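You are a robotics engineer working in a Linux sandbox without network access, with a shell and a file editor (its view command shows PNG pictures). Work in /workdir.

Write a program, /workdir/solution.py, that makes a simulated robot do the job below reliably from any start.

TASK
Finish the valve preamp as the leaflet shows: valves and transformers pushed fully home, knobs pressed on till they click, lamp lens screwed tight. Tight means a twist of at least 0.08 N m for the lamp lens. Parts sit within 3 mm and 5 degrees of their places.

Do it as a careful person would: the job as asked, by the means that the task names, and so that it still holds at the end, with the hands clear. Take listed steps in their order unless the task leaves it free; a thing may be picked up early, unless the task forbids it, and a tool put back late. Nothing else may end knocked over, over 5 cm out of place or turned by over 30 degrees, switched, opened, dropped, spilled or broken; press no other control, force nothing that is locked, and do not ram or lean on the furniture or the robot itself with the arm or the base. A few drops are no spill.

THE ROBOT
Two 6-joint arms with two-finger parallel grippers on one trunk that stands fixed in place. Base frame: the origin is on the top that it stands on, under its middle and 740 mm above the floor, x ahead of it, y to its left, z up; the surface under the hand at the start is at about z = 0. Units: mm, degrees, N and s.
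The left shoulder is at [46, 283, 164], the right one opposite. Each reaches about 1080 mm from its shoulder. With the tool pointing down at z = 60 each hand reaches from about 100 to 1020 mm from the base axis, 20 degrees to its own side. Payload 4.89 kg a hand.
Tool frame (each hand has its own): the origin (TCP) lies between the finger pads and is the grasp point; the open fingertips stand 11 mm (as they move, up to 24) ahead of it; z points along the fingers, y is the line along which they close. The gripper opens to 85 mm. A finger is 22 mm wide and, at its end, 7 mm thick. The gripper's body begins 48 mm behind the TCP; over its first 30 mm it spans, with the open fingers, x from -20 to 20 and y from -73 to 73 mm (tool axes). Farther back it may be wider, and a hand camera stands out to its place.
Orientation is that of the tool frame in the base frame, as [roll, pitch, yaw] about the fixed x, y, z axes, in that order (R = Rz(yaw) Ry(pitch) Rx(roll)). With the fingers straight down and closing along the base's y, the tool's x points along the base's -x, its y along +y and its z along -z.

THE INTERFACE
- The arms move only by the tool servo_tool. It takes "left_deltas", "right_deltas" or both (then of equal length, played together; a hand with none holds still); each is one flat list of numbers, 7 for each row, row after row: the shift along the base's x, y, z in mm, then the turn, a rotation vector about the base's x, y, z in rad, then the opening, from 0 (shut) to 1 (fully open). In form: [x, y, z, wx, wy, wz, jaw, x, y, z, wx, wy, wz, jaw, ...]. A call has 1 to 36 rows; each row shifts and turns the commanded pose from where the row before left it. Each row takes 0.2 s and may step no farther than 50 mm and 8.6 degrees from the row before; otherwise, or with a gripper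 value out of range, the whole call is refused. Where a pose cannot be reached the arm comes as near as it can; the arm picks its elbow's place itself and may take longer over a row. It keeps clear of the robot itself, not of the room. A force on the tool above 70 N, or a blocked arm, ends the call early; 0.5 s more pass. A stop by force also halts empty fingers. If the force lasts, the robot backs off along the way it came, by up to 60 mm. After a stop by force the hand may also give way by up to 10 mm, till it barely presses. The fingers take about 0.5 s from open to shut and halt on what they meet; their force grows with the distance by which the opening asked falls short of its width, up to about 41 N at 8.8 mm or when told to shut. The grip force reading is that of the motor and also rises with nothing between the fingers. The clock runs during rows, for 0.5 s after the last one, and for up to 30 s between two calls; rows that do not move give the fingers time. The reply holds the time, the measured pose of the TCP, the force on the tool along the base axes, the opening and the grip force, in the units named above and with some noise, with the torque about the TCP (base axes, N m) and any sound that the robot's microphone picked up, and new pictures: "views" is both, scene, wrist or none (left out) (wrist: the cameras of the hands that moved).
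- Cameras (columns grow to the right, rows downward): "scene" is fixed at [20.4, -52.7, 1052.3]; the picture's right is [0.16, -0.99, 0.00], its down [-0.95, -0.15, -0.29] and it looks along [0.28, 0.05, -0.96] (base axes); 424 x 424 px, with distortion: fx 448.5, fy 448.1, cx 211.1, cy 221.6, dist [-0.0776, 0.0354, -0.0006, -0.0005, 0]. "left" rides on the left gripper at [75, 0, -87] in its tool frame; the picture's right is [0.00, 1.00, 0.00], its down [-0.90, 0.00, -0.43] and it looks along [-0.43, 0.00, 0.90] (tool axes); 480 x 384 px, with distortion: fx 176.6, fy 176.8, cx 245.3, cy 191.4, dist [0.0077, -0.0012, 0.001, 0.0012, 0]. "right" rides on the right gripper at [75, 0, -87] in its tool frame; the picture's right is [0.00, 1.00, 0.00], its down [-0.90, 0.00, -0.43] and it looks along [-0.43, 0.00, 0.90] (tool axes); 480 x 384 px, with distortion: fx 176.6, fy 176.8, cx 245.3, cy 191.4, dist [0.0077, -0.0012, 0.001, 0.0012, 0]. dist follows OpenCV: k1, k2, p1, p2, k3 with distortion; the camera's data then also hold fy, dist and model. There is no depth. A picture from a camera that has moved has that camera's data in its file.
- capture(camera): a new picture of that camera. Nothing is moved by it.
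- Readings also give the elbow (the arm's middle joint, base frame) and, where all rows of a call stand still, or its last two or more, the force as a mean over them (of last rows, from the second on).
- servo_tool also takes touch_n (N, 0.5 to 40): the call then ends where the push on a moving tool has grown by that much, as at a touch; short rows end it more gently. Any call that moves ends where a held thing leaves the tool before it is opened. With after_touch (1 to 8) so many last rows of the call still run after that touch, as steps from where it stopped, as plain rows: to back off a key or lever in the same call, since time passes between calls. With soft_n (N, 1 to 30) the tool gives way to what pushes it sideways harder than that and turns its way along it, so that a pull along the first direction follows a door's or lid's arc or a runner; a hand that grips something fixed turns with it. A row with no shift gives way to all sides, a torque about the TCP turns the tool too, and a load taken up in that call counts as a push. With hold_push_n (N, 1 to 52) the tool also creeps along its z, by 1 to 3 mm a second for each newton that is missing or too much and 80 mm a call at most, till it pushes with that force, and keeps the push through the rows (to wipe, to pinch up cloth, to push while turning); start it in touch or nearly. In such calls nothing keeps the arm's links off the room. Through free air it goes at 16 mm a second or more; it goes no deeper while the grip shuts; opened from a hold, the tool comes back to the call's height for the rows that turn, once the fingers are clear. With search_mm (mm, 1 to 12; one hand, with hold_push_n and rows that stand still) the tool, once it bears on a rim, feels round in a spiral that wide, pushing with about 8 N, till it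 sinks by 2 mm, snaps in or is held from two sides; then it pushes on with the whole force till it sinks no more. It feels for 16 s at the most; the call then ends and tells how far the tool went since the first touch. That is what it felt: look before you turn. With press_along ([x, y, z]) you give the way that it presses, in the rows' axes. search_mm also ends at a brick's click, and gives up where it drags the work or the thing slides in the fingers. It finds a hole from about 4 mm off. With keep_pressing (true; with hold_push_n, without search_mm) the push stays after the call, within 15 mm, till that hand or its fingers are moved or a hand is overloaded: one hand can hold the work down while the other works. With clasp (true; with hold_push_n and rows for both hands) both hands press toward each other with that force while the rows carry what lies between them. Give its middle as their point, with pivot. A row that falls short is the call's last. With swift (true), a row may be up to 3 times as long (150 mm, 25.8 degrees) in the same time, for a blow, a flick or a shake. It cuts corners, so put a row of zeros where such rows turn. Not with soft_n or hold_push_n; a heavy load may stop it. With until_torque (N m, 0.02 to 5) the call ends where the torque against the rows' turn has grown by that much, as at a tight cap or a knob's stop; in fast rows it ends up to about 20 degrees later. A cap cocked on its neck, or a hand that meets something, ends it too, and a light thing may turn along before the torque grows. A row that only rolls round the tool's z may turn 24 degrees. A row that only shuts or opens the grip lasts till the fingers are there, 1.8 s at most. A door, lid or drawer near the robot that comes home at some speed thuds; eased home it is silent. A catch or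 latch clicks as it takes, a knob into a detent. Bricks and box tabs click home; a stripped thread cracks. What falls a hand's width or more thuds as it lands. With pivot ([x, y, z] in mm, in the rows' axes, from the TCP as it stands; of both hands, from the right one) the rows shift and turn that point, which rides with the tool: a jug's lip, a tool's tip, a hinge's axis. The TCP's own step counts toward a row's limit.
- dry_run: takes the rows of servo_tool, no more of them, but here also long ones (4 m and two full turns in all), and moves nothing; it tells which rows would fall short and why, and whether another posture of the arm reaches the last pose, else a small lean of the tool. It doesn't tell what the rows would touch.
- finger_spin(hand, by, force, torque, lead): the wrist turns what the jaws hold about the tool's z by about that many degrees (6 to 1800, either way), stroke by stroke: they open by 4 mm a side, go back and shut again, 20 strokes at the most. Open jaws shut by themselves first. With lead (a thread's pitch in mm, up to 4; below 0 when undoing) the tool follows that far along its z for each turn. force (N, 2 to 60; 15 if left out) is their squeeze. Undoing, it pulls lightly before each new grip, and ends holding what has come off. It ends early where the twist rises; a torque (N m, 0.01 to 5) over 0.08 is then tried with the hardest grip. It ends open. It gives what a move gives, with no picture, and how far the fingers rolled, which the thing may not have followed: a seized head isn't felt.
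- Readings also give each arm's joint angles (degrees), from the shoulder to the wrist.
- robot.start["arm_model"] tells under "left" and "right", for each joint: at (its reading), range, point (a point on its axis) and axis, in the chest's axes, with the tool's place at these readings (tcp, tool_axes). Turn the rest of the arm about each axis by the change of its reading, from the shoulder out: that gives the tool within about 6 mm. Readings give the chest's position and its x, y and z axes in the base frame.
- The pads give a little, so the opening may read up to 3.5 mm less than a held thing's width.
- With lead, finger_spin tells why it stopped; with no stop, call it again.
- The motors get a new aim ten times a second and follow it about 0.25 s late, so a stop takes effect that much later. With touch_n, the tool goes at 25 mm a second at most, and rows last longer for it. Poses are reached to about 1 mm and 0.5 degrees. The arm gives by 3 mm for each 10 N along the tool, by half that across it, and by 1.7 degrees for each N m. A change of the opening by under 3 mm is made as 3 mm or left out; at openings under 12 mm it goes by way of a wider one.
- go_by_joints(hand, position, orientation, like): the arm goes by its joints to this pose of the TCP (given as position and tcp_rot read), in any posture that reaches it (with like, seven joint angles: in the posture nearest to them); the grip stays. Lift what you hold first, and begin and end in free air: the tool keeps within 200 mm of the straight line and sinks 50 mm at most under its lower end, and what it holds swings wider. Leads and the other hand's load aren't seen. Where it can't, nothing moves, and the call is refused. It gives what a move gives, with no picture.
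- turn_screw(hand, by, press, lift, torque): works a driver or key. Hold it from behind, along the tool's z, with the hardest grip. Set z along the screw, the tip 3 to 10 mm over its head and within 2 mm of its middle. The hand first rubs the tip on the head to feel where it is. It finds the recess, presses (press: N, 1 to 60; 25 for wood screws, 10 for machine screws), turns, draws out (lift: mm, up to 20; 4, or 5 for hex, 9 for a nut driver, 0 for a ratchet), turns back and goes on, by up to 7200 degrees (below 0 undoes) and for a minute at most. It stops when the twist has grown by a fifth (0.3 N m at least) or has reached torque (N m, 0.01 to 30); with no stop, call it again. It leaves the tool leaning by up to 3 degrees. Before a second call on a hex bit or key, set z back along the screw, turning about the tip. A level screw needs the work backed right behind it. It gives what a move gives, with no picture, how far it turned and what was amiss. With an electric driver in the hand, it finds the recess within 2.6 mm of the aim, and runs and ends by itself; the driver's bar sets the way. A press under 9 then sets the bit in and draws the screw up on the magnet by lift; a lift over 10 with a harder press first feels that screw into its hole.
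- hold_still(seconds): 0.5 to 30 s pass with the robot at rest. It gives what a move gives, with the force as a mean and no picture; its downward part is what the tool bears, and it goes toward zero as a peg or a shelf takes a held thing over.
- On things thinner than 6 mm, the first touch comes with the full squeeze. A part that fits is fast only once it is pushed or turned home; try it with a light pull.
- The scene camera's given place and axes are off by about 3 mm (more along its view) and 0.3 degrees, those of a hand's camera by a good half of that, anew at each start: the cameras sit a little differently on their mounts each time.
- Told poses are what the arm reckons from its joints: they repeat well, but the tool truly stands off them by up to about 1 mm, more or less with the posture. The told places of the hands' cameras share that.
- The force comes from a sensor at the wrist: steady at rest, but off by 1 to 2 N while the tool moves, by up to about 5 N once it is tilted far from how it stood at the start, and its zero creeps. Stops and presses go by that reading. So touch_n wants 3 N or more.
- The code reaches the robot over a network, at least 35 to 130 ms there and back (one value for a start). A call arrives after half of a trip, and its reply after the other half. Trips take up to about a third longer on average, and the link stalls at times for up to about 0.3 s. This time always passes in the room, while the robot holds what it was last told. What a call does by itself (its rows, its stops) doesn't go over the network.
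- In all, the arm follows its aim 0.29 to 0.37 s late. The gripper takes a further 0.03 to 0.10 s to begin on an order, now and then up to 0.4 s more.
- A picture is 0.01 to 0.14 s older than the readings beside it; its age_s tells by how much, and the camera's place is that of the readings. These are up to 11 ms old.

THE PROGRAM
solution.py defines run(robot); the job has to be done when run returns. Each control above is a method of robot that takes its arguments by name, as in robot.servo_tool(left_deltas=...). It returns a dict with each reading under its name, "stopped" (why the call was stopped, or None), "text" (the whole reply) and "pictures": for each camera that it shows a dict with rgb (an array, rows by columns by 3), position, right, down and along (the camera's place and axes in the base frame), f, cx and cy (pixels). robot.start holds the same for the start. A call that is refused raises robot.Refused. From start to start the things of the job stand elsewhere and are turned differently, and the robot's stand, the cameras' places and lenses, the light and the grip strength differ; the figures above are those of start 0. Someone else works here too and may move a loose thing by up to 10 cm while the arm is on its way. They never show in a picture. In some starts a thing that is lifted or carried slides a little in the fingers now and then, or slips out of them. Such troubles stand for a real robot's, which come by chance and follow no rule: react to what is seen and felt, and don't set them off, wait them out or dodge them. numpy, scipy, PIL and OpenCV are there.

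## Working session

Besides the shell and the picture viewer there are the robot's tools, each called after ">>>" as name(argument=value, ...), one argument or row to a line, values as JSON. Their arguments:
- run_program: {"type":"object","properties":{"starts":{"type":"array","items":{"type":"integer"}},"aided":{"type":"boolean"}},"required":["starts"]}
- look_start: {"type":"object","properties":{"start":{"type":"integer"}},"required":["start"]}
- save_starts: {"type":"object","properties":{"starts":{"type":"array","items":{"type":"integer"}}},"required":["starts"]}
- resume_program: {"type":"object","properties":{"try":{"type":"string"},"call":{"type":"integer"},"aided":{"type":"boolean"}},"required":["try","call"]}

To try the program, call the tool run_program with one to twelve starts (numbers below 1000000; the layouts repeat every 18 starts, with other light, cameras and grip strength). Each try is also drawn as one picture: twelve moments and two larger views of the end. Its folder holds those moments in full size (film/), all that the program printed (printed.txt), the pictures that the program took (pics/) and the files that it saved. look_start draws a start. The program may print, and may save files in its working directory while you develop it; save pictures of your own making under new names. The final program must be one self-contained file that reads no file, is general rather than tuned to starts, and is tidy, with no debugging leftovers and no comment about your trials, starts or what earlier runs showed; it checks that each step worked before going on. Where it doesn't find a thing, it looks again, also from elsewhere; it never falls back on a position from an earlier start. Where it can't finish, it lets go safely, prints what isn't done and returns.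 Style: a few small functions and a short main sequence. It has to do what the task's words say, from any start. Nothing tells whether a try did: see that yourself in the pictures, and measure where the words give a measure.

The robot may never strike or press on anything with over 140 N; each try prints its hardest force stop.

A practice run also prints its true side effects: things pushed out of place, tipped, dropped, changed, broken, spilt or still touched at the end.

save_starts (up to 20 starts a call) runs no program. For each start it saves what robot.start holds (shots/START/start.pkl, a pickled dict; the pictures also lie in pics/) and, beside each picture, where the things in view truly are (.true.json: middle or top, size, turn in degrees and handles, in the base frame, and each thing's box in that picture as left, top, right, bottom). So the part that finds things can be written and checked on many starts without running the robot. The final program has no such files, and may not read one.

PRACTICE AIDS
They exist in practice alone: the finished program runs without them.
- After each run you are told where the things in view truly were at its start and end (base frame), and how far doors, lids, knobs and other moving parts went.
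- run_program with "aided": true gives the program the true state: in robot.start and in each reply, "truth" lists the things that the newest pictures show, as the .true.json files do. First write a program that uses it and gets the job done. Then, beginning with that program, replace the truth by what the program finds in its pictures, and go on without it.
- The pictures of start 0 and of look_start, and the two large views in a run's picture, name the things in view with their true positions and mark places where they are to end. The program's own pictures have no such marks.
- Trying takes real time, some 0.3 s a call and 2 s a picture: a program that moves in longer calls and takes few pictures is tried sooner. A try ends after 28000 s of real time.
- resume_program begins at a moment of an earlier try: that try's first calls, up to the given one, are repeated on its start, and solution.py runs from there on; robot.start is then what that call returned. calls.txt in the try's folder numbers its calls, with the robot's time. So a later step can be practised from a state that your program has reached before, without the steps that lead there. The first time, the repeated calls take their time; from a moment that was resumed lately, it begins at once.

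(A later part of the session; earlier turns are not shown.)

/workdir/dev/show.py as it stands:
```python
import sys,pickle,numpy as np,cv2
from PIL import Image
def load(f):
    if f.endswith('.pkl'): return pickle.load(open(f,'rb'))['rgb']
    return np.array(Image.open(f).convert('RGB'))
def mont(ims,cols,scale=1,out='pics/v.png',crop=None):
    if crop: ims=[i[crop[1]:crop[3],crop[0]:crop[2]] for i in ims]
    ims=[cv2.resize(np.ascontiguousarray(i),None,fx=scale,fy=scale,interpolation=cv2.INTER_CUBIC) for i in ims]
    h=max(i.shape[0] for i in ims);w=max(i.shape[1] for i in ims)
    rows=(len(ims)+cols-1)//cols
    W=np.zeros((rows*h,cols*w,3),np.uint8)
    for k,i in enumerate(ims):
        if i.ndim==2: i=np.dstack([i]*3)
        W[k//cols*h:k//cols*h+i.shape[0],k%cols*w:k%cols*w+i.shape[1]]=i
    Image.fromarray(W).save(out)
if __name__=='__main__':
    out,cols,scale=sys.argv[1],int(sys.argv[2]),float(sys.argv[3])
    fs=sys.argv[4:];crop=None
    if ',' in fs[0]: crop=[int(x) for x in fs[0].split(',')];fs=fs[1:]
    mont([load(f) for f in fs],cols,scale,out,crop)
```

>>> run_program(
  starts=[19,20,21,22,23,24,25,26,27],
  aided=true,
)

```text
start 19: the program ran to its end; ended at 413 s after 213 calls; force stops 0; side effects: none; picture: runs/013_start19/film.png
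truly, at the start (base frame, mm): tall glass valve middle [465.0, 5.0, 62.0], turned -90.0 degrees; short glass valve middle [184.0, 205.0, 16.0], turned -74.0 degrees; short glass valve middle [318.0, 117.0, 16.0], turned 160.0 degrees; transformer module middle [437.0, -139.0, 18.0], turned -108.0 degrees; metal valve middle [574.0, -106.0, 16.0], turned -4.0 degrees; control knob middle [484.0, 211.0, 10.0], turned -138.0 degrees; control knob middle [272.0, 28.0, 14.0], turned -90.0 degrees; lamp lens middle [299.0, -97.0, 13.0], turned -96.0 degrees; tweeter middle [470.0, -175.0, 12.0], turned -90.0 degrees; leaflet middle [628.0, 183.0, 133.0], turned -92.0 degrees; woofer middle [380.0, -175.0, 19.0], turned -90.0 degrees; felt block middle [470.0, -265.0, 13.0], turned -90.0 degrees; valve rack middle [370.0, 5.0, 10.0], turned -90.0 degrees; crossover board middle [380.0, -265.0, 14.0], turned -90.0 degrees; leaflet middle [634.0, -400.0, 133.0], turned -90.0 degrees; port tube middle [295.0, -175.0, 18.0], turned -90.0 degrees
truly, at the end (base frame, mm): tall glass valve middle [465.0, 5.0, 62.0], turned -90.0 degrees; short glass valve middle [184.0, 205.0, 16.0], turned -74.0 degrees; short glass valve middle [318.0, 117.0, 16.0], turned 160.0 degrees; transformer module middle [437.0, -139.0, 18.0], turned -108.0 degrees; metal valve middle [80.0, 158.0, 15.0], turned 109.0 degrees; metal valve middle [574.0, -106.0, 16.0], turned -4.0 degrees; transformer module middle [158.0, -166.0, 17.0], turned 167.0 degrees; control knob middle [484.0, 211.0, 10.0], turned -138.0 degrees; control knob middle [272.0, 28.0, 14.0], turned -90.0 degrees; control knob middle [180.0, -83.0, 10.0], turned 117.0 degrees; lamp lens middle [299.0, -97.0, 13.0], turned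 -96.0 degrees; port tube middle [295.0, -175.0, 18.0], turned -90.0 degrees; thumb nut middle [250.0, -245.0, 7.0], turned 90.0 degrees; woofer middle [380.0, -175.0, 19.0], turned -90.0 degrees; valve rack middle [370.0, 5.0, 10.0], turned -90.0 degrees; thumb nut middle [285.0, -290.0, 7.0], turned 90.0 degrees
no right [389.87 308.87 165.  ]
no right [374.54 335.28 165.  ]
no right [291.62 238.92 185.57]
25 11 [24, 8, 33, 25]

start 20: the program crashed; ended at 290 s after 153 calls; force stops 1, the hardest at 70 N; side effects: none; picture: runs/013_start20/film.png
truly, at the start (base frame, mm): tall glass valve middle [415.0, -45.0, 62.0], turned -90.0 degrees; short glass valve middle [110.0, -191.0, 16.0], turned 76.0 degrees; short glass valve middle [308.0, 76.0, 16.0], turned 72.0 degrees; transformer module middle [217.0, 76.0, 17.0], turned 112.0 degrees; metal valve middle [535.0, -162.0, 16.0], turned 14.0 degrees; metal valve middle [166.0, -192.0, 16.0], turned 41.0 degrees; transformer module middle [327.0, -165.0, 17.0], turned -98.0 degrees; control knob middle [430.0, 143.0, 10.0], turned -112.0 degrees; control knob middle [434.0, 65.0, 10.0], turned 132.0 degrees; lamp lens middle [217.0, 0.0, 14.0], turned -167.0 degrees; tweeter middle [420.0, -225.0, 12.0], turned -90.0 degrees; leaflet middle [570.0, 170.0, 133.0], turned -90.0 degrees; felt block middle [420.0, -315.0, 13.0], turned -90.0 degrees; woofer middle [330.0, -225.0, 19.0], turned -90.0 degrees; leaflet middle [584.0, -450.0, 133.0], turned -90.0 degrees; valve rack middle [320.0, -45.0, 10.0], turned -90.0 degrees
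truly, at the end (base frame, mm): tall glass valve middle [415.0, -45.0, 62.0], turned -90.0 degrees; short glass valve middle [110.0, -191.0, 16.0], turned 76.0 degrees; short glass valve middle [308.0, 76.0, 16.0], turned 72.0 degrees; transformer module middle [217.0, 76.0, 17.0], turned 112.0 degrees; metal valve middle [535.0, -162.0, 16.0], turned 14.0 degrees; metal valve middle [166.0, -192.0, 16.0], turned 41.0 degrees; transformer module middle [327.0, -165.0, 17.0], turned -98.0 degrees; control knob middle [430.0, 143.0, 10.0], turned -112.0 degrees; control knob middle [60.0, 71.0, 10.0], turned -22.0 degrees; control knob middle [434.0, 65.0, 10.0], turned 132.0 degrees; lamp lens middle [217.0, 0.0, 14.0], turned -167.0 degrees; leaflet middle [584.0, -450.0, 133.0], turned -90.0 degrees; yellow band t-shirt middle [528.0, 695.0, 35.0], its own corners (two of the hem, then the upper outer ends) [[609.0, 690.0, 2.0], [533.0, 672.0, 1.0], [512.0, 793.0, 1.0], [589.0, 622.0, 3.0]], the middle of its top edge [436.0, 748.0, 2.0], 17% lying open; felt block middle [420.0, -315.0, 13.0], turned -90.0 degrees; tweeter middle [420.0, -225.0, 12.0], turned -90.0 degrees
no left [ 50.09  59.11 113.  ]
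Traceback (most recent call last):
  File "solution.py", line 249, in run
    if go(a, *aimed(a, c + dy * Y, 200, roll, z), h=0): take(a, 'cal')
       ~~^^^^^^^^^^^^^^^^^^^^^^^^^^^^^^^^^^^^^^^^^^^^^
  File "solution.py", line 238, in go
    a.follow(path); return True
    ~~~~~~~~^^^^^^
  File "solution.py", line 172, in follow
    raise Setback(f"the {self.side} arm was stopped: {reply['stopped']}")
<run_path>.Setback: the right arm was stopped: stopped in row 21 (right hand): the force on the tool passed its limit at 70 N (the readings are from after the stop); the commanded pose is now the measured one

start 21: the program ran to its end; ended at 412 s after 217 calls; force stops 0; side effects: none; picture: runs/013_start21/film.png
truly, at the start (base frame, mm): tall glass valve middle [328.0, -41.0, 40.0], turned -39.0 degrees; short glass valve middle [284.0, -163.0, 19.0], turned -170.0 degrees; short glass valve middle [431.0, 27.0, 16.0], turned 74.0 degrees; transformer module middle [491.0, 40.0, 17.0], turned 106.0 degrees; metal valve middle [280.0, -23.0, 20.0], turned -171.0 degrees; metal valve middle [127.0, -78.0, 16.0], turned -95.0 degrees; transformer module middle [465.0, -155.0, 40.0], turned -90.0 degrees; control knob middle [160.0, -175.0, 10.0], turned 157.0 degrees; control knob middle [149.0, -232.0, 10.0], turned 76.0 degrees; control knob middle [616.0, -166.0, 10.0], turned -90.0 degrees; lamp lens middle [530.0, -223.0, 10.0], turned -127.0 degrees; leaflet middle [628.0, 91.0, 133.0], turned -90.0 degrees; leaflet middle [634.0, -500.0, 133.0], turned -90.0 degrees; felt block middle [470.0, -365.0, 13.0], turned -90.0 degrees; tweeter middle [470.0, -275.0, 12.0], turned -90.0 degrees; woofer middle [380.0, -275.0, 19.0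], turned -90.0 degrees
truly, at the end (base frame, mm): tall glass valve middle [328.0, -41.0, 40.0], turned -39.0 degrees; short glass valve middle [284.0, -163.0, 19.0], turned -170.0 degrees; short glass valve middle [427.0, 21.0, 16.0], turned -87.0 degrees; transformer module middle [483.0, 38.0, 17.0], turned -163.0 degrees; metal valve middle [280.0, -23.0, 20.0], turned -171.0 degrees; metal valve middle [127.0, -78.0, 16.0], turned -95.0 degrees; transformer module middle [465.0, -155.0, 40.0], turned -90.0 degrees; control knob middle [160.0, -175.0, 10.0], turned 157.0 degrees; control knob middle [149.0, -232.0, 10.0], turned 76.0 degrees; control knob middle [617.0, -168.0, 10.0], turned -88.0 degrees; lamp lens middle [530.0, -223.0, 10.0], turned -127.0 degrees; tweeter middle [470.0, -275.0, 12.0], turned -90.0 degrees; woofer middle [380.0, -275.0, 19.0], turned -90.0 degrees; felt block middle [470.0, -365.0, 13.0], turned -90.0 degrees; valve rack middle [370.0, -95.0, 10.0], turned -90.0 degrees; crossover board middle [380.0, -365.0, 14.0], turned -90.0 degrees
no right [ 160.78 -242.04  113.  ]
no right [ 134.93 -238.44  113.  ]
28 11 [24, 12, 31, 28]

start 22: the program ran to its end; ended at 426 s after 222 calls; force stops 0; side effects: none; picture: runs/013_start22/film.png
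truly, at the start (base frame, mm): tall glass valve middle [491.0, 29.0, 20.0], turned 85.0 degrees; short glass valve middle [264.0, -43.0, 19.0], turned 78.0 degrees; short glass valve middle [124.0, -16.0, 15.0], turned 90.0 degrees; transformer module middle [514.0, -110.0, 17.0], turned 91.0 degrees; metal valve middle [314.0, 29.0, 15.0], turned 107.0 degrees; metal valve middle [569.0, -213.0, 15.0], turned 1.0 degrees; transformer module middle [160.0, -183.0, 17.0], turned 143.0 degrees; control knob middle [251.0, 9.0, 13.0], turned 39.0 degrees; control knob middle [203.0, -61.0, 10.0], turned 88.0 degrees; control knob middle [136.0, 152.0, 10.0], turned 180.0 degrees; lamp lens middle [299.0, -228.0, 10.0], turned -90.0 degrees; leaflet middle [634.0, 90.0, 133.0], turned -90.0 degrees; leaflet middle [634.0, -500.0, 133.0], turned -90.0 degrees; tweeter middle [470.0, -275.0, 12.0], turned -90.0 degrees; felt block middle [470.0, -365.0, 13.0], turned -90.0 degrees; woofer middle [380.0, -275.0, 19.0], turned -90.0 degrees
truly, at the end (base frame, mm): tall glass valve middle [491.0, 29.0, 20.0], turned 85.0 degrees; short glass valve middle [264.0, -43.0, 19.0], turned 78.0 degrees; short glass valve middle [124.0, -16.0, 15.0], turned 90.0 degrees; transformer module middle [514.0, -110.0, 17.0], turned 91.0 degrees; metal valve middle [314.0, 29.0, 15.0], turned 107.0 degrees; metal valve middle [569.0, -213.0, 15.0], turned 1.0 degrees; transformer module middle [160.0, -183.0, 17.0], turned 143.0 degrees; control knob middle [251.0, 9.0, 13.0], turned 39.0 degrees; control knob middle [203.0, -61.0, 10.0], turned 88.0 degrees; control knob middle [136.0, 152.0, 10.0], turned 180.0 degrees; lamp lens middle [299.0, -228.0, 10.0], turned -90.0 degrees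; port tube middle [295.0, -275.0, 18.0], turned -90.0 degrees; woofer middle [380.0, -275.0, 19.0], turned -90.0 degrees; thumb nut middle [250.0, -345.0, 7.0], turned 90.0 degrees; valve rack middle [370.0, -95.0, 10.0], turned -90.0 degrees; crossover board middle [380.0, -365.0, 14.0], turned -90.0 degrees
25 11 [24, 12, 33, 25]

start 23: the program crashed; ended at 250 s after 136 calls; force stops 1, the hardest at 70 N; side effects: none; picture: runs/013_start23/film.png
truly, at the start (base frame, mm): tall glass valve middle [415.0, -45.0, 62.0], turned -90.0 degrees; short glass valve middle [215.0, -176.0, 16.0], turned -44.0 degrees; short glass valve middle [73.0, -78.0, 16.0], turned 164.0 degrees; transformer module middle [80.0, 90.0, 17.0], turned -153.0 degrees; metal valve middle [311.0, -169.0, 16.0], turned -84.0 degrees; metal valve middle [125.0, -179.0, 16.0], turned 55.0 degrees; transformer module middle [382.0, -166.0, 17.0], turned -174.0 degrees; control knob middle [64.0, 168.0, 10.0], turned -75.0 degrees; control knob middle [495.0, -127.0, 10.0], turned -120.0 degrees; control knob middle [225.0, 15.0, 14.0], turned -173.0 degrees; lamp lens middle [114.0, -2.0, 10.0], turned 39.0 degrees; leaflet middle [583.0, 140.0, 133.0], turned -90.0 degrees; leaflet middle [584.0, -450.0, 133.0], turned -90.0 degrees; felt block middle [420.0, -315.0, 13.0], turned -90.0 degrees; tweeter middle [420.0, -225.0, 12.0], turned -90.0 degrees; preamp chassis middle [300.0, 255.0, 52.0], turned -90.0 degrees
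truly, at the end (base frame, mm): tall glass valve middle [415.0, -45.0, 62.0], turned -90.0 degrees; short glass valve middle [215.0, -176.0, 16.0], turned -44.0 degrees; short glass valve middle [73.0, -78.0, 16.0], turned 164.0 degrees; transformer module middle [80.0, 90.0, 17.0], turned -153.0 degrees; metal valve middle [311.0, -169.0, 16.0], turned -84.0 degrees; metal valve middle [125.0, -179.0, 16.0], turned 55.0 degrees; transformer module middle [382.0, -166.0, 17.0], turned -174.0 degrees; control knob middle [64.0, 168.0, 10.0], turned -75.0 degrees; control knob middle [495.0, -127.0, 10.0], turned -120.0 degrees; control knob middle [225.0, 15.0, 14.0], turned -173.0 degrees; lamp lens middle [114.0, -2.0, 10.0], turned 39.0 degrees; leaflet middle [584.0, -450.0, 133.0], turned -90.0 degrees; yellow band t-shirt middle [528.0, 695.0, 35.0], its own corners (two of the hem, then the upper outer ends) [[608.0, 691.0, 2.0], [533.0, 673.0, 1.0], [511.0, 794.0, 1.0], [588.0, 622.0, 3.0]], the middle of its top edge [436.0, 748.0, 2.0], 17% lying open; felt block middle [420.0, -315.0, 13.0], turned -90.0 degrees; tweeter middle [420.0, -225.0, 12.0], turned -90.0 degrees
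Traceback (most recent call last):
  File "solution.py", line 249, in run
    if go(a, *aimed(a, c + dy * Y, 200, roll, z), h=0): take(a, 'cal')
       ~~^^^^^^^^^^^^^^^^^^^^^^^^^^^^^^^^^^^^^^^^^^^^^
  File "solution.py", line 238, in go
    a.follow(path); return True
    ~~~~~~~~^^^^^^
  File "solution.py", line 172, in follow
    raise Setback(f"the {self.side} arm was stopped: {reply['stopped']}")
<run_path>.Setback: the right arm was stopped: stopped in row 22 (right hand): the force on the tool passed its limit at 70 N (the readings are from after the stop); the commanded pose is now the measured one

start 24: the program ran to its end; ended at 394 s after 210 calls; force stops 0; side effects: none; picture: runs/013_start24/film.png
truly, at the start (base frame, mm): tall glass valve middle [415.0, -145.0, 62.0], turned -90.0 degrees; short glass valve middle [343.0, -26.0, 16.0], turned 83.0 degrees; short glass valve middle [353.0, -85.0, 48.0], turned -90.0 degrees; transformer module middle [70.0, -104.0, 17.0], turned 134.0 degrees; metal valve middle [86.0, -199.0, 16.0], turned -54.0 degrees; transformer module middle [519.0, -228.0, 17.0], turned -96.0 degrees; control knob middle [202.0, -235.0, 14.0], turned 34.0 degrees; control knob middle [426.0, 33.0, 10.0], turned 158.0 degrees; control knob middle [105.0, -6.0, 10.0], turned 39.0 degrees; lamp lens middle [268.0, -274.0, 10.0], turned 4.0 degrees; leaflet middle [581.0, 39.0, 133.0], turned -89.0 degrees; leaflet middle [584.0, -550.0, 133.0], turned -90.0 degrees; felt block middle [420.0, -415.0, 13.0], turned -90.0 degrees; tweeter middle [420.0, -325.0, 12.0], turned -90.0 degrees; preamp chassis middle [300.0, 155.0, 52.0], turned -90.0 degrees; crossover board middle [330.0, -415.0, 14.0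], turned -90.0 degrees
truly, at the end (base frame, mm): tall glass valve middle [415.0, -145.0, 62.0], turned -90.0 degrees; short glass valve middle [343.0, -26.0, 16.0], turned 83.0 degrees; short glass valve middle [353.0, -85.0, 48.0], turned -90.0 degrees; transformer module middle [70.0, -104.0, 17.0], turned 134.0 degrees; metal valve middle [125.0, -298.0, 16.0], turned -131.0 degrees; metal valve middle [86.0, -199.0, 16.0], turned -54.0 degrees; transformer module middle [519.0, -228.0, 17.0], turned -96.0 degrees; control knob middle [202.0, -235.0, 14.0], turned 34.0 degrees; control knob middle [426.0, 33.0, 10.0], turned 158.0 degrees; control knob middle [105.0, -6.0, 10.0], turned 39.0 degrees; lamp lens middle [268.0, -274.0, 10.0], turned 4.0 degrees; port tube middle [245.0, -325.0, 18.0], turned -90.0 degrees; woofer middle [330.0, -325.0, 19.0], turned -90.0 degrees; valve rack middle [320.0, -145.0, 10.0], turned -90.0 degrees; thumb nut middle [200.0, -395.0, 7.0], turned 90.0 degrees; tweeter middle [420.0, -325.0, 12.0], turned -90.0 degrees
no right [  75.31 -210.19  119.  ]
25 11 [24, 12, 29, 25]

start 25: the program ran to its end; ended at 420 s after 222 calls; force stops 0; side effects: none; picture: runs/013_start25/film.png
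truly, at the start (base frame, mm): tall glass valve middle [465.0, -95.0, 62.0], turned -90.0 degrees; short glass valve middle [461.0, 53.0, 15.0], turned -22.0 degrees; short glass valve middle [520.0, 27.0, 15.0], turned 8.0 degrees; transformer module middle [327.0, 24.0, 17.0], turned -1.0 degrees; metal valve middle [465.0, -35.0, 39.0], turned -90.0 degrees; metal valve middle [403.0, -155.0, 39.0], turned -90.0 degrees; transformer module middle [162.0, -100.0, 17.0], turned 57.0 degrees; control knob middle [269.0, -69.0, 14.0], turned -170.0 degrees; control knob middle [204.0, -186.0, 10.0], turned 64.0 degrees; control knob middle [541.0, -166.0, 10.0], turned 95.0 degrees; lamp lens middle [483.0, 129.0, 10.0], turned 3.0 degrees; leaflet middle [634.0, 90.0, 133.0], turned -90.0 degrees; preamp chassis middle [350.0, 205.0, 52.0], turned -90.0 degrees; tweeter middle [470.0, -275.0, 12.0], turned -90.0 degrees; woofer middle [380.0, -275.0, 19.0], turned -90.0 degrees; felt block middle [470.0, -365.0, 13.0], turned -90.0 degrees
truly, at the end (base frame, mm): tall glass valve middle [465.0, -95.0, 62.0], turned -90.0 degrees; short glass valve middle [461.0, 53.0, 15.0], turned -22.0 degrees; short glass valve middle [520.0, 27.0, 15.0], turned 8.0 degrees; transformer module middle [327.0, 24.0, 17.0], turned -1.0 degrees; metal valve middle [465.0, -35.0, 39.0], turned -90.0 degrees; metal valve middle [403.0, -155.0, 39.0], turned -90.0 degrees; transformer module middle [162.0, -100.0, 17.0], turned 57.0 degrees; control knob middle [269.0, -69.0, 14.0], turned -170.0 degrees; control knob middle [204.0, -186.0, 10.0], turned 64.0 degrees; control knob middle [541.0, -166.0, 10.0], turned 95.0 degrees; lamp lens middle [483.0, 129.0, 10.0], turned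 3.0 degrees; tweeter middle [470.0, -275.0, 12.0], turned -90.0 degrees; valve rack middle [370.0, -95.0, 10.0], turned -90.0 degrees; woofer middle [380.0, -275.0, 19.0], turned -90.0 degrees; felt block middle [470.0, -365.0, 13.0], turned -90.0 degrees; leaflet middle [634.0, 90.0, 133.0], turned -90.0 degrees
25 11 [24, 12, 33, 25]

start 26: the program ran to its end; ended at 419 s after 222 calls; force stops 0; side effects: speaker leaflet was pushed out of place; spk crossover was pushed out of place; spk damper was pushed out of place; picture: runs/013_start26/film.png
truly, at the start (base frame, mm): tall glass valve middle [630.0, -187.0, 20.0], turned 176.0 degrees; short glass valve middle [464.0, 24.0, 15.0], turned 179.0 degrees; short glass valve middle [128.0, -201.0, 16.0], turned -107.0 degrees; transformer module middle [358.0, 27.0, 17.0], turned 66.0 degrees; metal valve middle [128.0, 91.0, 16.0], turned 23.0 degrees; metal valve middle [285.0, -223.0, 15.0], turned 14.0 degrees; transformer module middle [257.0, -67.0, 21.0], turned 89.0 degrees; control knob middle [126.0, -7.0, 10.0], turned -176.0 degrees; control knob middle [178.0, -73.0, 10.0], turned -161.0 degrees; control knob middle [269.0, -174.0, 14.0], turned -106.0 degrees; lamp lens middle [522.0, -215.0, 10.0], turned -92.0 degrees; leaflet middle [631.0, 111.0, 133.0], turned -90.0 degrees; leaflet middle [634.0, -500.0, 133.0], turned -90.0 degrees; felt block middle [470.0, -365.0, 13.0], turned -90.0 degrees; preamp chassis middle [350.0, 205.0, 52.0], turned -90.0 degrees; valve rack middle [370.0, -95.0, 10.0], turned -90.0 degrees
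truly, at the end (base frame, mm): tall glass valve middle [630.0, -187.0, 20.0], turned 176.0 degrees; short glass valve middle [464.0, 24.0, 15.0], turned 179.0 degrees; short glass valve middle [128.0, -201.0, 16.0], turned -107.0 degrees; metal valve middle [128.0, 91.0, 16.0], turned 23.0 degrees; metal valve middle [285.0, -223.0, 15.0], turned 14.0 degrees; transformer module middle [257.0, -67.0, 21.0], turned 89.0 degrees; control knob middle [126.0, -7.0, 10.0], turned -176.0 degrees; control knob middle [178.0, -73.0, 10.0], turned -161.0 degrees; control knob middle [269.0, -174.0, 14.0], turned -106.0 degrees; lamp lens middle [522.0, -215.0, 10.0], turned -92.0 degrees; tweeter middle [470.0, -275.0, 12.0], turned -90.0 degrees; woofer middle [380.0, -275.0, 19.0], turned -90.0 degrees; valve rack middle [370.0, -95.0, 10.0], turned -90.0 degrees; port tube middle [295.0, -275.0, 18.0], turned -90.0 degrees; felt block middle [382.0, -393.0, 13.0], turned -70.0 degrees; crossover board middle [321.0, -388.0, 14.0], turned -72.0 degrees
30 11 [24, 12, 33, 30]

start 27: the program ran to its end; ended at 408 s after 213 calls; force stops 0; side effects: none; picture: runs/013_start27/film.png
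truly, at the start (base frame, mm): tall glass valve middle [465.0, 5.0, 62.0], turned -90.0 degrees; short glass valve middle [343.0, -124.0, 15.0], turned -111.0 degrees; short glass valve middle [141.0, -42.0, 15.0], turned -176.0 degrees; transformer module middle [96.0, 72.0, 17.0], turned -175.0 degrees; metal valve middle [497.0, 141.0, 16.0], turned 20.0 degrees; metal valve middle [534.0, -65.0, 15.0], turned -106.0 degrees; transformer module middle [524.0, -115.0, 17.0], turned 178.0 degrees; control knob middle [270.0, -19.0, 14.0], turned 122.0 degrees; control knob middle [210.0, -59.0, 10.0], turned 162.0 degrees; control knob middle [232.0, -168.0, 10.0], turned 153.0 degrees; lamp lens middle [439.0, -113.0, 10.0], turned -21.0 degrees; leaflet middle [634.0, 190.0, 133.0], turned -90.0 degrees; preamp chassis middle [350.0, 305.0, 52.0], turned -90.0 degrees; tweeter middle [470.0, -175.0, 12.0], turned -90.0 degrees; felt block middle [470.0, -265.0, 13.0], turned -90.0 degrees; woofer middle [380.0, -175.0, 19.0], turned -90.0 degrees
truly, at the end (base frame, mm): tall glass valve middle [465.0, 5.0, 62.0], turned -90.0 degrees; short glass valve middle [343.0, -124.0, 15.0], turned -111.0 degrees; short glass valve middle [141.0, -42.0, 15.0], turned -176.0 degrees; transformer module middle [96.0, 72.0, 17.0], turned -175.0 degrees; metal valve middle [497.0, 141.0, 16.0], turned 20.0 degrees; metal valve middle [534.0, -65.0, 15.0], turned -106.0 degrees; transformer module middle [524.0, -115.0, 17.0], turned 178.0 degrees; control knob middle [270.0, -19.0, 14.0], turned 122.0 degrees; control knob middle [210.0, -59.0, 10.0], turned 162.0 degrees; control knob middle [232.0, -168.0, 10.0], turned 153.0 degrees; lamp lens middle [439.0, -113.0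, 10.0], turned -21.0 degrees; tweeter middle [470.0, -175.0, 12.0], turned -90.0 degrees; woofer middle [380.0, -175.0, 19.0], turned -90.0 degrees; valve rack middle [370.0, 5.0, 10.0], turned -90.0 degrees; port tube middle [295.0, -175.0, 18.0], turned -90.0 degrees; felt block middle [470.0, -265.0, 13.0], turned -90.0 degrees
no right [389.87 308.86 165.  ]
no right [374.54 335.28 165.  ]
no right [291.59 238.91 185.58]
25 11 [24, 8, 33, 25]
```

>>> run_program(
  starts=[28,29,30,31,32,33,34,35],
  aided=true,
)

```text
start 28: the program ran to its end; ended at 427 s after 222 calls; force stops 0; side effects: none; picture: runs/014_start28/film.png
truly, at the start (base frame, mm): tall glass valve middle [585.0, -214.0, 20.0], turned -124.0 degrees; short glass valve middle [283.0, -109.0, 19.0], turned -99.0 degrees; short glass valve middle [169.0, 77.0, 16.0], turned 117.0 degrees; transformer module middle [85.0, -169.0, 17.0], turned -58.0 degrees; metal valve middle [175.0, -151.0, 15.0], turned 67.0 degrees; metal valve middle [292.0, -228.0, 16.0], turned -102.0 degrees; transformer module middle [369.0, 24.0, 17.0], turned -179.0 degrees; control knob middle [270.0, 12.0, 12.0], turned 35.0 degrees; control knob middle [172.0, -75.0, 10.0], turned -66.0 degrees; control knob middle [231.0, -165.0, 10.0], turned 161.0 degrees; lamp lens middle [198.0, -13.0, 10.0], turned 15.0 degrees; leaflet middle [634.0, 90.0, 133.0], turned -90.0 degrees; tweeter middle [470.0, -275.0, 12.0], turned -90.0 degrees; woofer middle [380.0, -275.0, 19.0], turned -90.0 degrees; felt block middle [470.0, -365.0, 13.0], turned -90.0 degrees; crossover board middle [380.0, -365.0, 14.0], turned -90.0 degrees
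truly, at the end (base frame, mm): tall glass valve middle [585.0, -214.0, 20.0], turned -124.0 degrees; short glass valve middle [283.0, -109.0, 19.0], turned -99.0 degrees; short glass valve middle [169.0, 77.0, 16.0], turned 117.0 degrees; transformer module middle [85.0, -169.0, 17.0], turned -58.0 degrees; metal valve middle [175.0, -151.0, 15.0], turned 67.0 degrees; metal valve middle [292.0, -228.0, 16.0], turned -102.0 degrees; transformer module middle [369.0, 24.0, 17.0], turned -179.0 degrees; control knob middle [270.0, 12.0, 12.0], turned 35.0 degrees; control knob middle [172.0, -75.0, 10.0], turned -66.0 degrees; control knob middle [231.0, -165.0, 10.0], turned 161.0 degrees; lamp lens middle [198.0, -13.0, 10.0], turned 15.0 degrees; port tube middle [295.0, -275.0, 18.0], turned -90.0 degrees; valve rack middle [370.0, -95.0, 10.0], turned -90.0 degrees; woofer middle [380.0, -275.0, 19.0], turned -90.0 degrees; thumb nut middle [250.0, -345.0, 7.0], turned 90.0 degrees; thumb nut middle [285.0, -390.0, 7.0], turned 90.0 degrees
25 11 [24, 12, 33, 25]

start 29: the program crashed; ended at 327 s after 175 calls; force stops 1, the hardest at 70 N; side effects: none; picture: runs/014_start29/film.png
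truly, at the start (base frame, mm): short glass valve middle [281.0, -31.0, 19.0], turned -107.0 degrees; short glass valve middle [352.0, 25.0, 15.0], turned 70.0 degrees; transformer module middle [403.0, -95.0, 35.0], turned -90.0 degrees; metal valve middle [219.0, -224.0, 16.0], turned -35.0 degrees; metal valve middle [559.0, -150.0, 16.0], turned -152.0 degrees; transformer module middle [407.0, -212.0, 17.0], turned 5.0 degrees; control knob middle [263.0, -97.0, 14.0], turned -147.0 degrees; lamp lens middle [481.0, 28.0, 10.0], turned -155.0 degrees; leaflet middle [619.0, 77.0, 133.0], turned -92.0 degrees; leaflet middle [634.0, -500.0, 133.0], turned -90.0 degrees; felt block middle [470.0, -365.0, 13.0], turned -90.0 degrees; tweeter middle [470.0, -275.0, 12.0], turned -90.0 degrees; crossover board middle [380.0, -365.0, 14.0], turned -90.0 degrees; woofer middle [380.0, -275.0, 19.0], turned -90.0 degrees; preamp chassis middle [350.0, 205.0, 52.0], turned -90.0 degrees; speaker cabinet middle [341.0, -500.0, 50.0], turned -90.0 degrees
truly, at the end (base frame, mm): tall glass valve middle [71.0, -140.0, 20.0], turned 151.0 degrees; short glass valve middle [281.0, -31.0, 19.0], turned -107.0 degrees; short glass valve middle [352.0, 25.0, 15.0], turned 70.0 degrees; transformer module middle [403.0, -95.0, 35.0], turned -90.0 degrees; metal valve middle [219.0, -224.0, 16.0], turned -35.0 degrees; metal valve middle [666.0, -172.0, 16.0], turned 121.0 degrees; transformer module middle [407.0, -212.0, 17.0], turned 5.0 degrees; control knob middle [164.0, -128.0, 10.0], turned -165.0 degrees; control knob middle [124.0, -25.0, 10.0], turned -121.0 degrees; control knob middle [263.0, -97.0, 14.0], turned -147.0 degrees; lamp lens middle [481.0,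 28.0, 10.0], turned -155.0 degrees; tweeter middle [470.0, -275.0, 12.0], turned -90.0 degrees; valve rack middle [370.0, -95.0, 10.0], turned -90.0 degrees; leaflet middle [637.0, 74.0, 133.0], turned -88.0 degrees; woofer middle [380.0, -275.0, 19.0], turned -90.0 degrees; felt block middle [470.0, -365.0, 13.0], turned -90.0 degrees
Traceback (most recent call last):
  File "solution.py", line 255, in run
    if go(a, *aimed(a, q, 190 if q[0] < 590 else 230, roll), h=250 if first else 0): take(a, 'close', part=t['centre']); first = False
       ~~^^^^^^^^^^^^^^^^^^^^^^^^^^^^^^^^^^^^^^^^^^^^^^^^^^^^^^^^^^^^^^^^^^^^^^^^^^
  File "solution.py", line 238, in go
    a.follow(path); return True
    ~~~~~~~~^^^^^^
  File "solution.py", line 172, in follow
    raise Setback(f"the {self.side} arm was stopped: {reply['stopped']}")
<run_path>.Setback: the right arm was stopped: stopped in row 7 (right hand): the force on the tool passed its limit at 70 N (the readings are from after the stop); the commanded pose is now the measured one

start 30: the program ran to its end; ended at 397 s after 212 calls; force stops 0; side effects: none; picture: runs/014_start30/film.png
truly, at the start (base frame, mm): tall glass valve middle [592.0, -82.0, 20.0], turned 144.0 degrees; short glass valve middle [139.0, 164.0, 16.0], turned 177.0 degrees; short glass valve middle [403.0, 65.0, 48.0], turned -90.0 degrees; transformer module middle [445.0, -121.0, 18.0], turned -104.0 degrees; metal valve middle [505.0, 116.0, 15.0], turned 45.0 degrees; metal valve middle [109.0, -83.0, 15.0], turned 165.0 degrees; control knob middle [45.0, 114.0, 10.0], turned 142.0 degrees; control knob middle [100.0, 2.0, 10.0], turned -48.0 degrees; control knob middle [266.0, 41.0, 14.0], turned -35.0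 degrees; lamp lens middle [224.0, 121.0, 10.0], turned 151.0 degrees; leaflet middle [634.0, 190.0, 133.0], turned -90.0 degrees; tweeter middle [470.0, -175.0, 12.0], turned -90.0 degrees; preamp chassis middle [350.0, 305.0, 52.0], turned -90.0 degrees; felt block middle [470.0, -265.0, 13.0], turned -90.0 degrees; woofer middle [380.0, -175.0, 19.0], turned -90.0 degrees; leaflet middle [634.0, -400.0, 133.0], turned -90.0 degrees
truly, at the end (base frame, mm): tall glass valve middle [592.0, -82.0, 20.0], turned 144.0 degrees; short glass valve middle [139.0, 164.0, 16.0], turned 177.0 degrees; short glass valve middle [403.0, 65.0, 48.0], turned -90.0 degrees; transformer module middle [445.0, -121.0, 18.0], turned -104.0 degrees; metal valve middle [109.0, -83.0, 15.0], turned 165.0 degrees; transformer module middle [261.0, -103.0, 20.0], turned -155.0 degrees; control knob middle [45.0, 114.0, 10.0], turned 142.0 degrees; control knob middle [100.0, 2.0, 10.0], turned -48.0 degrees; control knob middle [266.0, 41.0, 14.0], turned -35.0 degrees; lamp lens middle [224.0, 121.0, 10.0], turned 151.0 degrees; port tube middle [295.0, -175.0, 18.0], turned -90.0 degrees; woofer middle [380.0, -175.0, 19.0], turned -90.0 degrees; thumb nut middle [250.0, -245.0, 7.0], turned 90.0 degrees; valve rack middle [370.0, 5.0, 10.0], turned -90.0 degrees; thumb nut middle [285.0, -290.0, 7.0], turned 90.0 degrees; crossover board middle [380.0, -265.0, 14.0], turned -90.0 degrees
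no right [389.87 308.87 165.  ]
no right [374.54 335.28 165.  ]
no right [291.62 238.92 185.57]
25 11 [24, 8, 33, 25]

start 31: the program ran to its end; ended at 412 s after 217 calls; force stops 0; side effects: none; picture: runs/014_start31/film.png
truly, at the start (base frame, mm): tall glass valve middle [465.0, -95.0, 62.0], turned -90.0 degrees; short glass valve middle [341.0, -95.0, 48.0], turned -90.0 degrees; short glass valve middle [250.0, -64.0, 19.0], turned 81.0 degrees; transformer module middle [486.0, 25.0, 17.0], turned -180.0 degrees; metal valve middle [433.0, -257.0, 15.0], turned 8.0 degrees; metal valve middle [372.0, -218.0, 15.0], turned -90.0 degrees; transformer module middle [565.0, -214.0, 17.0], turned 98.0 degrees; control knob middle [129.0, 102.0, 10.0], turned 125.0 degrees; control knob middle [94.0, -73.0, 10.0], turned 172.0 degrees; control knob middle [163.0, -243.0, 10.0], turned 92.0 degrees; lamp lens middle [485.0, -212.0, 10.0], turned -53.0 degrees; leaflet middle [632.0, 84.0, 133.0], turned -89.0 degrees; tweeter middle [470.0, -275.0, 12.0], turned -90.0 degrees; felt block middle [470.0, -365.0, 13.0], turned -90.0 degrees; woofer middle [380.0, -275.0, 19.0], turned -90.0 degrees; crossover board middle [380.0, -365.0, 14.0], turned -90.0 degrees
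truly, at the end (base frame, mm): tall glass valve middle [465.0, -95.0, 62.0], turned -90.0 degrees; short glass valve middle [341.0, -95.0, 48.0], turned -90.0 degrees; short glass valve middle [250.0, -64.0, 19.0], turned 81.0 degrees; transformer module middle [486.0, 25.0, 17.0], turned -180.0 degrees; metal valve middle [433.0, -257.0, 15.0], turned 8.0 degrees; metal valve middle [372.0, -218.0, 15.0], turned -90.0 degrees; transformer module middle [565.0, -214.0, 17.0], turned 98.0 degrees; control knob middle [129.0, 102.0, 10.0], turned 125.0 degrees; control knob middle [94.0, -73.0, 10.0], turned 172.0 degrees; control knob middle [163.0, -243.0, 10.0], turned 92.0 degrees; lamp lens middle [485.0, -212.0, 10.0], turned -53.0 degrees; tweeter middle [470.0, -275.0, 12.0], turned -90.0 degrees; woofer middle [380.0, -275.0, 19.0], turned -90.0 degrees; valve rack middle [370.0, -95.0, 10.0], turned -90.0 degrees; felt block middle [470.0, -365.0, 13.0], turned -90.0 degrees; crossover board middle [380.0, -365.0, 14.0], turned -90.0 degrees
no right [ 173.72 -254.17  113.  ]
no right [ 148.37 -248.03  113.  ]
25 11 [24, 12, 31, 25]

start 32: the program crashed; ended at 348 s after 185 calls; force stops 1, the hardest at 71 N; side effects: none; picture: runs/014_start32/film.png
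truly, at the start (base frame, mm): tall glass valve middle [465.0, -95.0, 62.0], turned -90.0 degrees; short glass valve middle [161.0, -163.0, 16.0], turned -63.0 degrees; short glass valve middle [283.0, -102.0, 19.0], turned 107.0 degrees; transformer module middle [403.0, -95.0, 35.0], turned -90.0 degrees; metal valve middle [681.0, -195.0, 16.0], turned -60.0 degrees; metal valve middle [148.0, -58.0, 15.0], turned -107.0 degrees; transformer module middle [480.0, 31.0, 17.0], turned -166.0 degrees; control knob middle [368.0, 16.0, 10.0], turned 113.0 degrees; control knob middle [203.0, -226.0, 10.0], turned -119.0 degrees; control knob middle [371.0, -205.0, 10.0], turned -62.0 degrees; lamp lens middle [161.0, 41.0, 10.0], turned -41.0 degrees; leaflet middle [634.0, 90.0, 133.0], turned -90.0 degrees; preamp chassis middle [350.0, 205.0, 52.0], turned -90.0 degrees; tweeter middle [470.0, -275.0, 12.0], turned -90.0 degrees; felt block middle [470.0, -365.0, 13.0], turned -90.0 degrees; leaflet middle [634.0, -500.0, 133.0], turned -90.0 degrees
truly, at the end (base frame, mm): tall glass valve middle [465.0, -95.0, 62.0], turned -90.0 degrees; short glass valve middle [161.0, -163.0, 16.0], turned -63.0 degrees; short glass valve middle [283.0, -102.0, 19.0], turned 107.0 degrees; transformer module middle [403.0, -95.0, 35.0], turned -90.0 degrees; metal valve middle [681.0, -195.0, 16.0], turned -60.0 degrees; metal valve middle [148.0, -58.0, 15.0], turned -107.0 degrees; transformer module middle [480.0, 31.0, 17.0], turned -166.0 degrees; control knob middle [368.0, 16.0, 10.0], turned 113.0 degrees; control knob middle [203.0, -226.0, 10.0], turned -119.0 degrees; control knob middle [371.0, -205.0, 10.0], turned -62.0 degrees; lamp lens middle [161.0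, 41.0, 10.0], turned -41.0 degrees; tweeter middle [470.0, -275.0, 12.0], turned -90.0 degrees; leaflet middle [634.0, -500.0, 133.0], turned -90.0 degrees; felt block middle [470.0, -365.0, 13.0], turned -90.0 degrees; leaflet middle [634.0, 90.0, 133.0], turned -90.0 degrees; woofer middle [380.0, -275.0, 19.0], turned -90.0 degrees
Traceback (most recent call last):
  File "solution.py", line 255, in run
    if go(a, *aimed(a, q, 190 if q[0] < 590 else 230, roll), h=250 if first else 0): take(a, 'close', part=t['centre']); first = False
       ~~^^^^^^^^^^^^^^^^^^^^^^^^^^^^^^^^^^^^^^^^^^^^^^^^^^^^^^^^^^^^^^^^^^^^^^^^^^
  File "solution.py", line 238, in go
    a.follow(path); return True
    ~~~~~~~~^^^^^^
  File "solution.py", line 172, in follow
    raise Setback(f"the {self.side} arm was stopped: {reply['stopped']}")
<run_path>.Setback: the right arm was stopped: stopped in row 6 (right hand): the force on the tool passed its limit at 71 N (the readings are from after the stop); the commanded pose is now the measured one

start 33: the program ran to its end; ended at 429 s after 222 calls; force stops 0; side effects: none; picture: runs/014_start33/film.png
truly, at the start (base frame, mm): tall glass valve middle [210.0, -101.0, 20.0], turned -141.0 degrees; short glass valve middle [277.0, 72.0, 15.0], turned 115.0 degrees; short glass valve middle [490.0, 80.0, 16.0], turned 61.0 degrees; transformer module middle [128.0, 140.0, 17.0], turned 16.0 degrees; metal valve middle [285.0, -107.0, 19.0], turned -6.0 degrees; metal valve middle [599.0, -119.0, 16.0], turned 95.0 degrees; transformer module middle [509.0, -171.0, 17.0], turned 77.0 degrees; control knob middle [123.0, 68.0, 10.0], turned -156.0 degrees; control knob middle [164.0, 0.0, 10.0], turned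 -79.0 degrees; control knob middle [115.0, -143.0, 10.0], turned 150.0 degrees; lamp lens middle [298.0, -178.0, 10.0], turned 73.0 degrees; leaflet middle [634.0, 140.0, 133.0], turned -90.0 degrees; leaflet middle [634.0, -450.0, 133.0], turned -90.0 degrees; tweeter middle [470.0, -225.0, 12.0], turned -90.0 degrees; felt block middle [470.0, -315.0, 13.0], turned -90.0 degrees; woofer middle [380.0, -225.0, 19.0], turned -90.0 degrees
truly, at the end (base frame, mm): tall glass valve middle [210.0, -101.0, 20.0], turned -141.0 degrees; short glass valve middle [277.0, 72.0, 15.0], turned 115.0 degrees; short glass valve middle [490.0, 80.0, 16.0], turned 61.0 degrees; transformer module middle [128.0, 140.0, 17.0], turned 16.0 degrees; metal valve middle [285.0, -107.0, 19.0], turned -6.0 degrees; metal valve middle [599.0, -119.0, 16.0], turned 95.0 degrees; transformer module middle [509.0, -171.0, 17.0], turned 77.0 degrees; control knob middle [123.0, 68.0, 10.0], turned -156.0 degrees; control knob middle [164.0, 0.0, 10.0], turned -79.0 degrees; control knob middle [115.0, -143.0, 10.0], turned 150.0 degrees; lamp lens middle [298.0, -178.0, 10.0], turned 73.0 degrees; port tube middle [295.0, -225.0, 18.0], turned -90.0 degrees; woofer middle [380.0, -225.0, 19.0], turned -90.0 degrees; thumb nut middle [250.0, -295.0, 7.0], turned 90.0 degrees; valve rack middle [370.0, -45.0, 10.0], turned -90.0 degrees; crossover board middle [380.0, -315.0, 14.0], turned -90.0 degrees
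26 11 [24, 12, 33, 26]

start 34: the program ran to its end; ended at 415 s after 221 calls; force stops 0; side effects: none; picture: runs/014_start34/film.png
truly, at the start (base frame, mm): tall glass valve middle [554.0, -160.0, 20.0], turned -57.0 degrees; short glass valve middle [284.0, 45.0, 19.0], turned 90.0 degrees; short glass valve middle [194.0, 117.0, 15.0], turned 99.0 degrees; transformer module middle [497.0, 107.0, 17.0], turned 160.0 degrees; metal valve middle [116.0, -95.0, 15.0], turned 114.0 degrees; metal valve middle [433.0, -200.0, 15.0], turned 131.0 degrees; transformer module middle [98.0, 85.0, 17.0], turned -3.0 degrees; control knob middle [377.0, 63.0, 10.0], turned 36.0 degrees; control knob middle [252.0, -31.0, 14.0], turned -173.0 degrees; control knob middle [244.0, -249.0, 10.0], turned -32.0 degrees; lamp lens middle [186.0, -88.0, 10.0], turned -173.0 degrees; leaflet middle [634.0, 140.0, 133.0], turned -90.0 degrees; leaflet middle [634.0, -450.0, 133.0], turned -90.0 degrees; preamp chassis middle [350.0, 255.0, 52.0], turned -90.0 degrees; felt block middle [470.0, -315.0, 13.0], turned -90.0 degrees; tweeter middle [471.0, -226.0, 12.0], turned -87.0 degrees
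truly, at the end (base frame, mm): tall glass valve middle [554.0, -160.0, 20.0], turned -57.0 degrees; short glass valve middle [284.0, 45.0, 19.0], turned 90.0 degrees; short glass valve middle [194.0, 117.0, 15.0], turned 99.0 degrees; transformer module middle [497.0, 107.0, 17.0], turned 160.0 degrees; metal valve middle [116.0, -95.0, 15.0], turned 114.0 degrees; metal valve middle [433.0, -200.0, 15.0], turned 131.0 degrees; transformer module middle [98.0, 85.0, 17.0], turned -3.0 degrees; control knob middle [377.0, 63.0, 10.0], turned 36.0 degrees; control knob middle [252.0, -31.0, 14.0], turned -173.0 degrees; control knob middle [244.0, -249.0, 10.0], turned -32.0 degrees; lamp lens middle [186.0, -88.0, 10.0], turned -173.0 degrees; port tube middle [295.0, -225.0, 18.0], turned -90.0 degrees; valve rack middle [370.0, -45.0, 10.0], turned -90.0 degrees; thumb nut middle [250.0, -295.0, 7.0], turned 90.0 degrees; woofer middle [380.0, -225.0, 19.0], turned -90.0 degrees; thumb nut middle [285.0, -340.0, 7.0], turned 90.0 degrees
25 11 [24, 12, 33, 25]

start 35: the program ran to its end; ended at 402 s after 213 calls; force stops 0; side effects: none; picture: runs/014_start35/film.png
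truly, at the start (base frame, mm): tall glass valve middle [465.0, 5.0, 62.0], turned -90.0 degrees; short glass valve middle [94.0, 121.0, 15.0], turned 84.0 degrees; short glass valve middle [388.0, 124.0, 16.0], turned 93.0 degrees; transformer module middle [123.0, -86.0, 17.0], turned 40.0 degrees; metal valve middle [608.0, -62.0, 16.0], turned 29.0 degrees; metal valve middle [109.0, 55.0, 16.0], turned -173.0 degrees; transformer module middle [262.0, 40.0, 22.0], turned 174.0 degrees; control knob middle [527.0, -90.0, 10.0], turned 152.0 degrees; control knob middle [208.0, 14.0, 10.0], turned 164.0 degrees; control knob middle [485.0, 118.0, 10.0], turned 90.0 degrees; lamp lens middle [194.0, 170.0, 10.0], turned -173.0 degrees; tweeter middle [470.0, -175.0, 12.0], turned -90.0 degrees; woofer middle [380.0, -175.0, 19.0], turned -90.0 degrees; valve rack middle [370.0, 5.0, 10.0], turned -90.0 degrees; felt block middle [470.0, -265.0, 13.0], turned -90.0 degrees; leaflet middle [623.0, 204.0, 133.0], turned -90.0 degrees
truly, at the end (base frame, mm): tall glass valve middle [465.0, 5.0, 62.0], turned -90.0 degrees; short glass valve middle [94.0, 121.0, 15.0], turned 84.0 degrees; short glass valve middle [388.0, 124.0, 16.0], turned 93.0 degrees; transformer module middle [123.0, -86.0, 17.0], turned 40.0 degrees; metal valve middle [607.0, -60.0, 16.0], turned 88.0 degrees; metal valve middle [109.0, 55.0, 16.0], turned -173.0 degrees; transformer module middle [262.0, 40.0, 22.0], turned 174.0 degrees; control knob middle [527.0, -90.0, 10.0], turned 152.0 degrees; control knob middle [208.0, 14.0, 10.0], turned 164.0 degrees; control knob middle [485.0, 118.0, 10.0], turned 90.0 degrees; lamp lens middle [194.0, 170.0, 10.0], turned -173.0 degrees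; tweeter middle [470.0, -175.0, 12.0], turned -90.0 degrees; valve rack middle [370.0, 5.0, 10.0], turned -90.0 degrees; woofer middle [380.0, -175.0, 19.0], turned -90.0 degrees; felt block middle [470.0, -265.0, 13.0], turned -90.0 degrees; crossover board middle [380.0, -265.0, 14.0], turned -90.0 degrees
no right [389.87 308.86 165.  ]
no right [374.54 335.28 165.  ]
no right [291.59 238.91 185.58]
26 11 [24, 8, 33, 26]
```

```bash
cd /workdir; for n in $(seq 18 35); do f=$(ls runs/*_start$n/set.pkl 2>/dev/null | tail -1); [ -n "$f" ] && cp $f data/set$((n-18)).pkl; done; ls data | grep set | wc -l; python3 - <<'E'
import pickle,sys
sys.path.insert(0,'dev')
from show import *
ims=[]
for n in range(18):
    try: D=pickle.load(open(f'data/set{n}.pkl','rb'))
    except: continue
    ims.append(D['survey'][6]['rgb'][:300]); ims.append(D['close'][4]['rgb'][:300])
mont(ims,6,0.65)
E
```

```text
14
```

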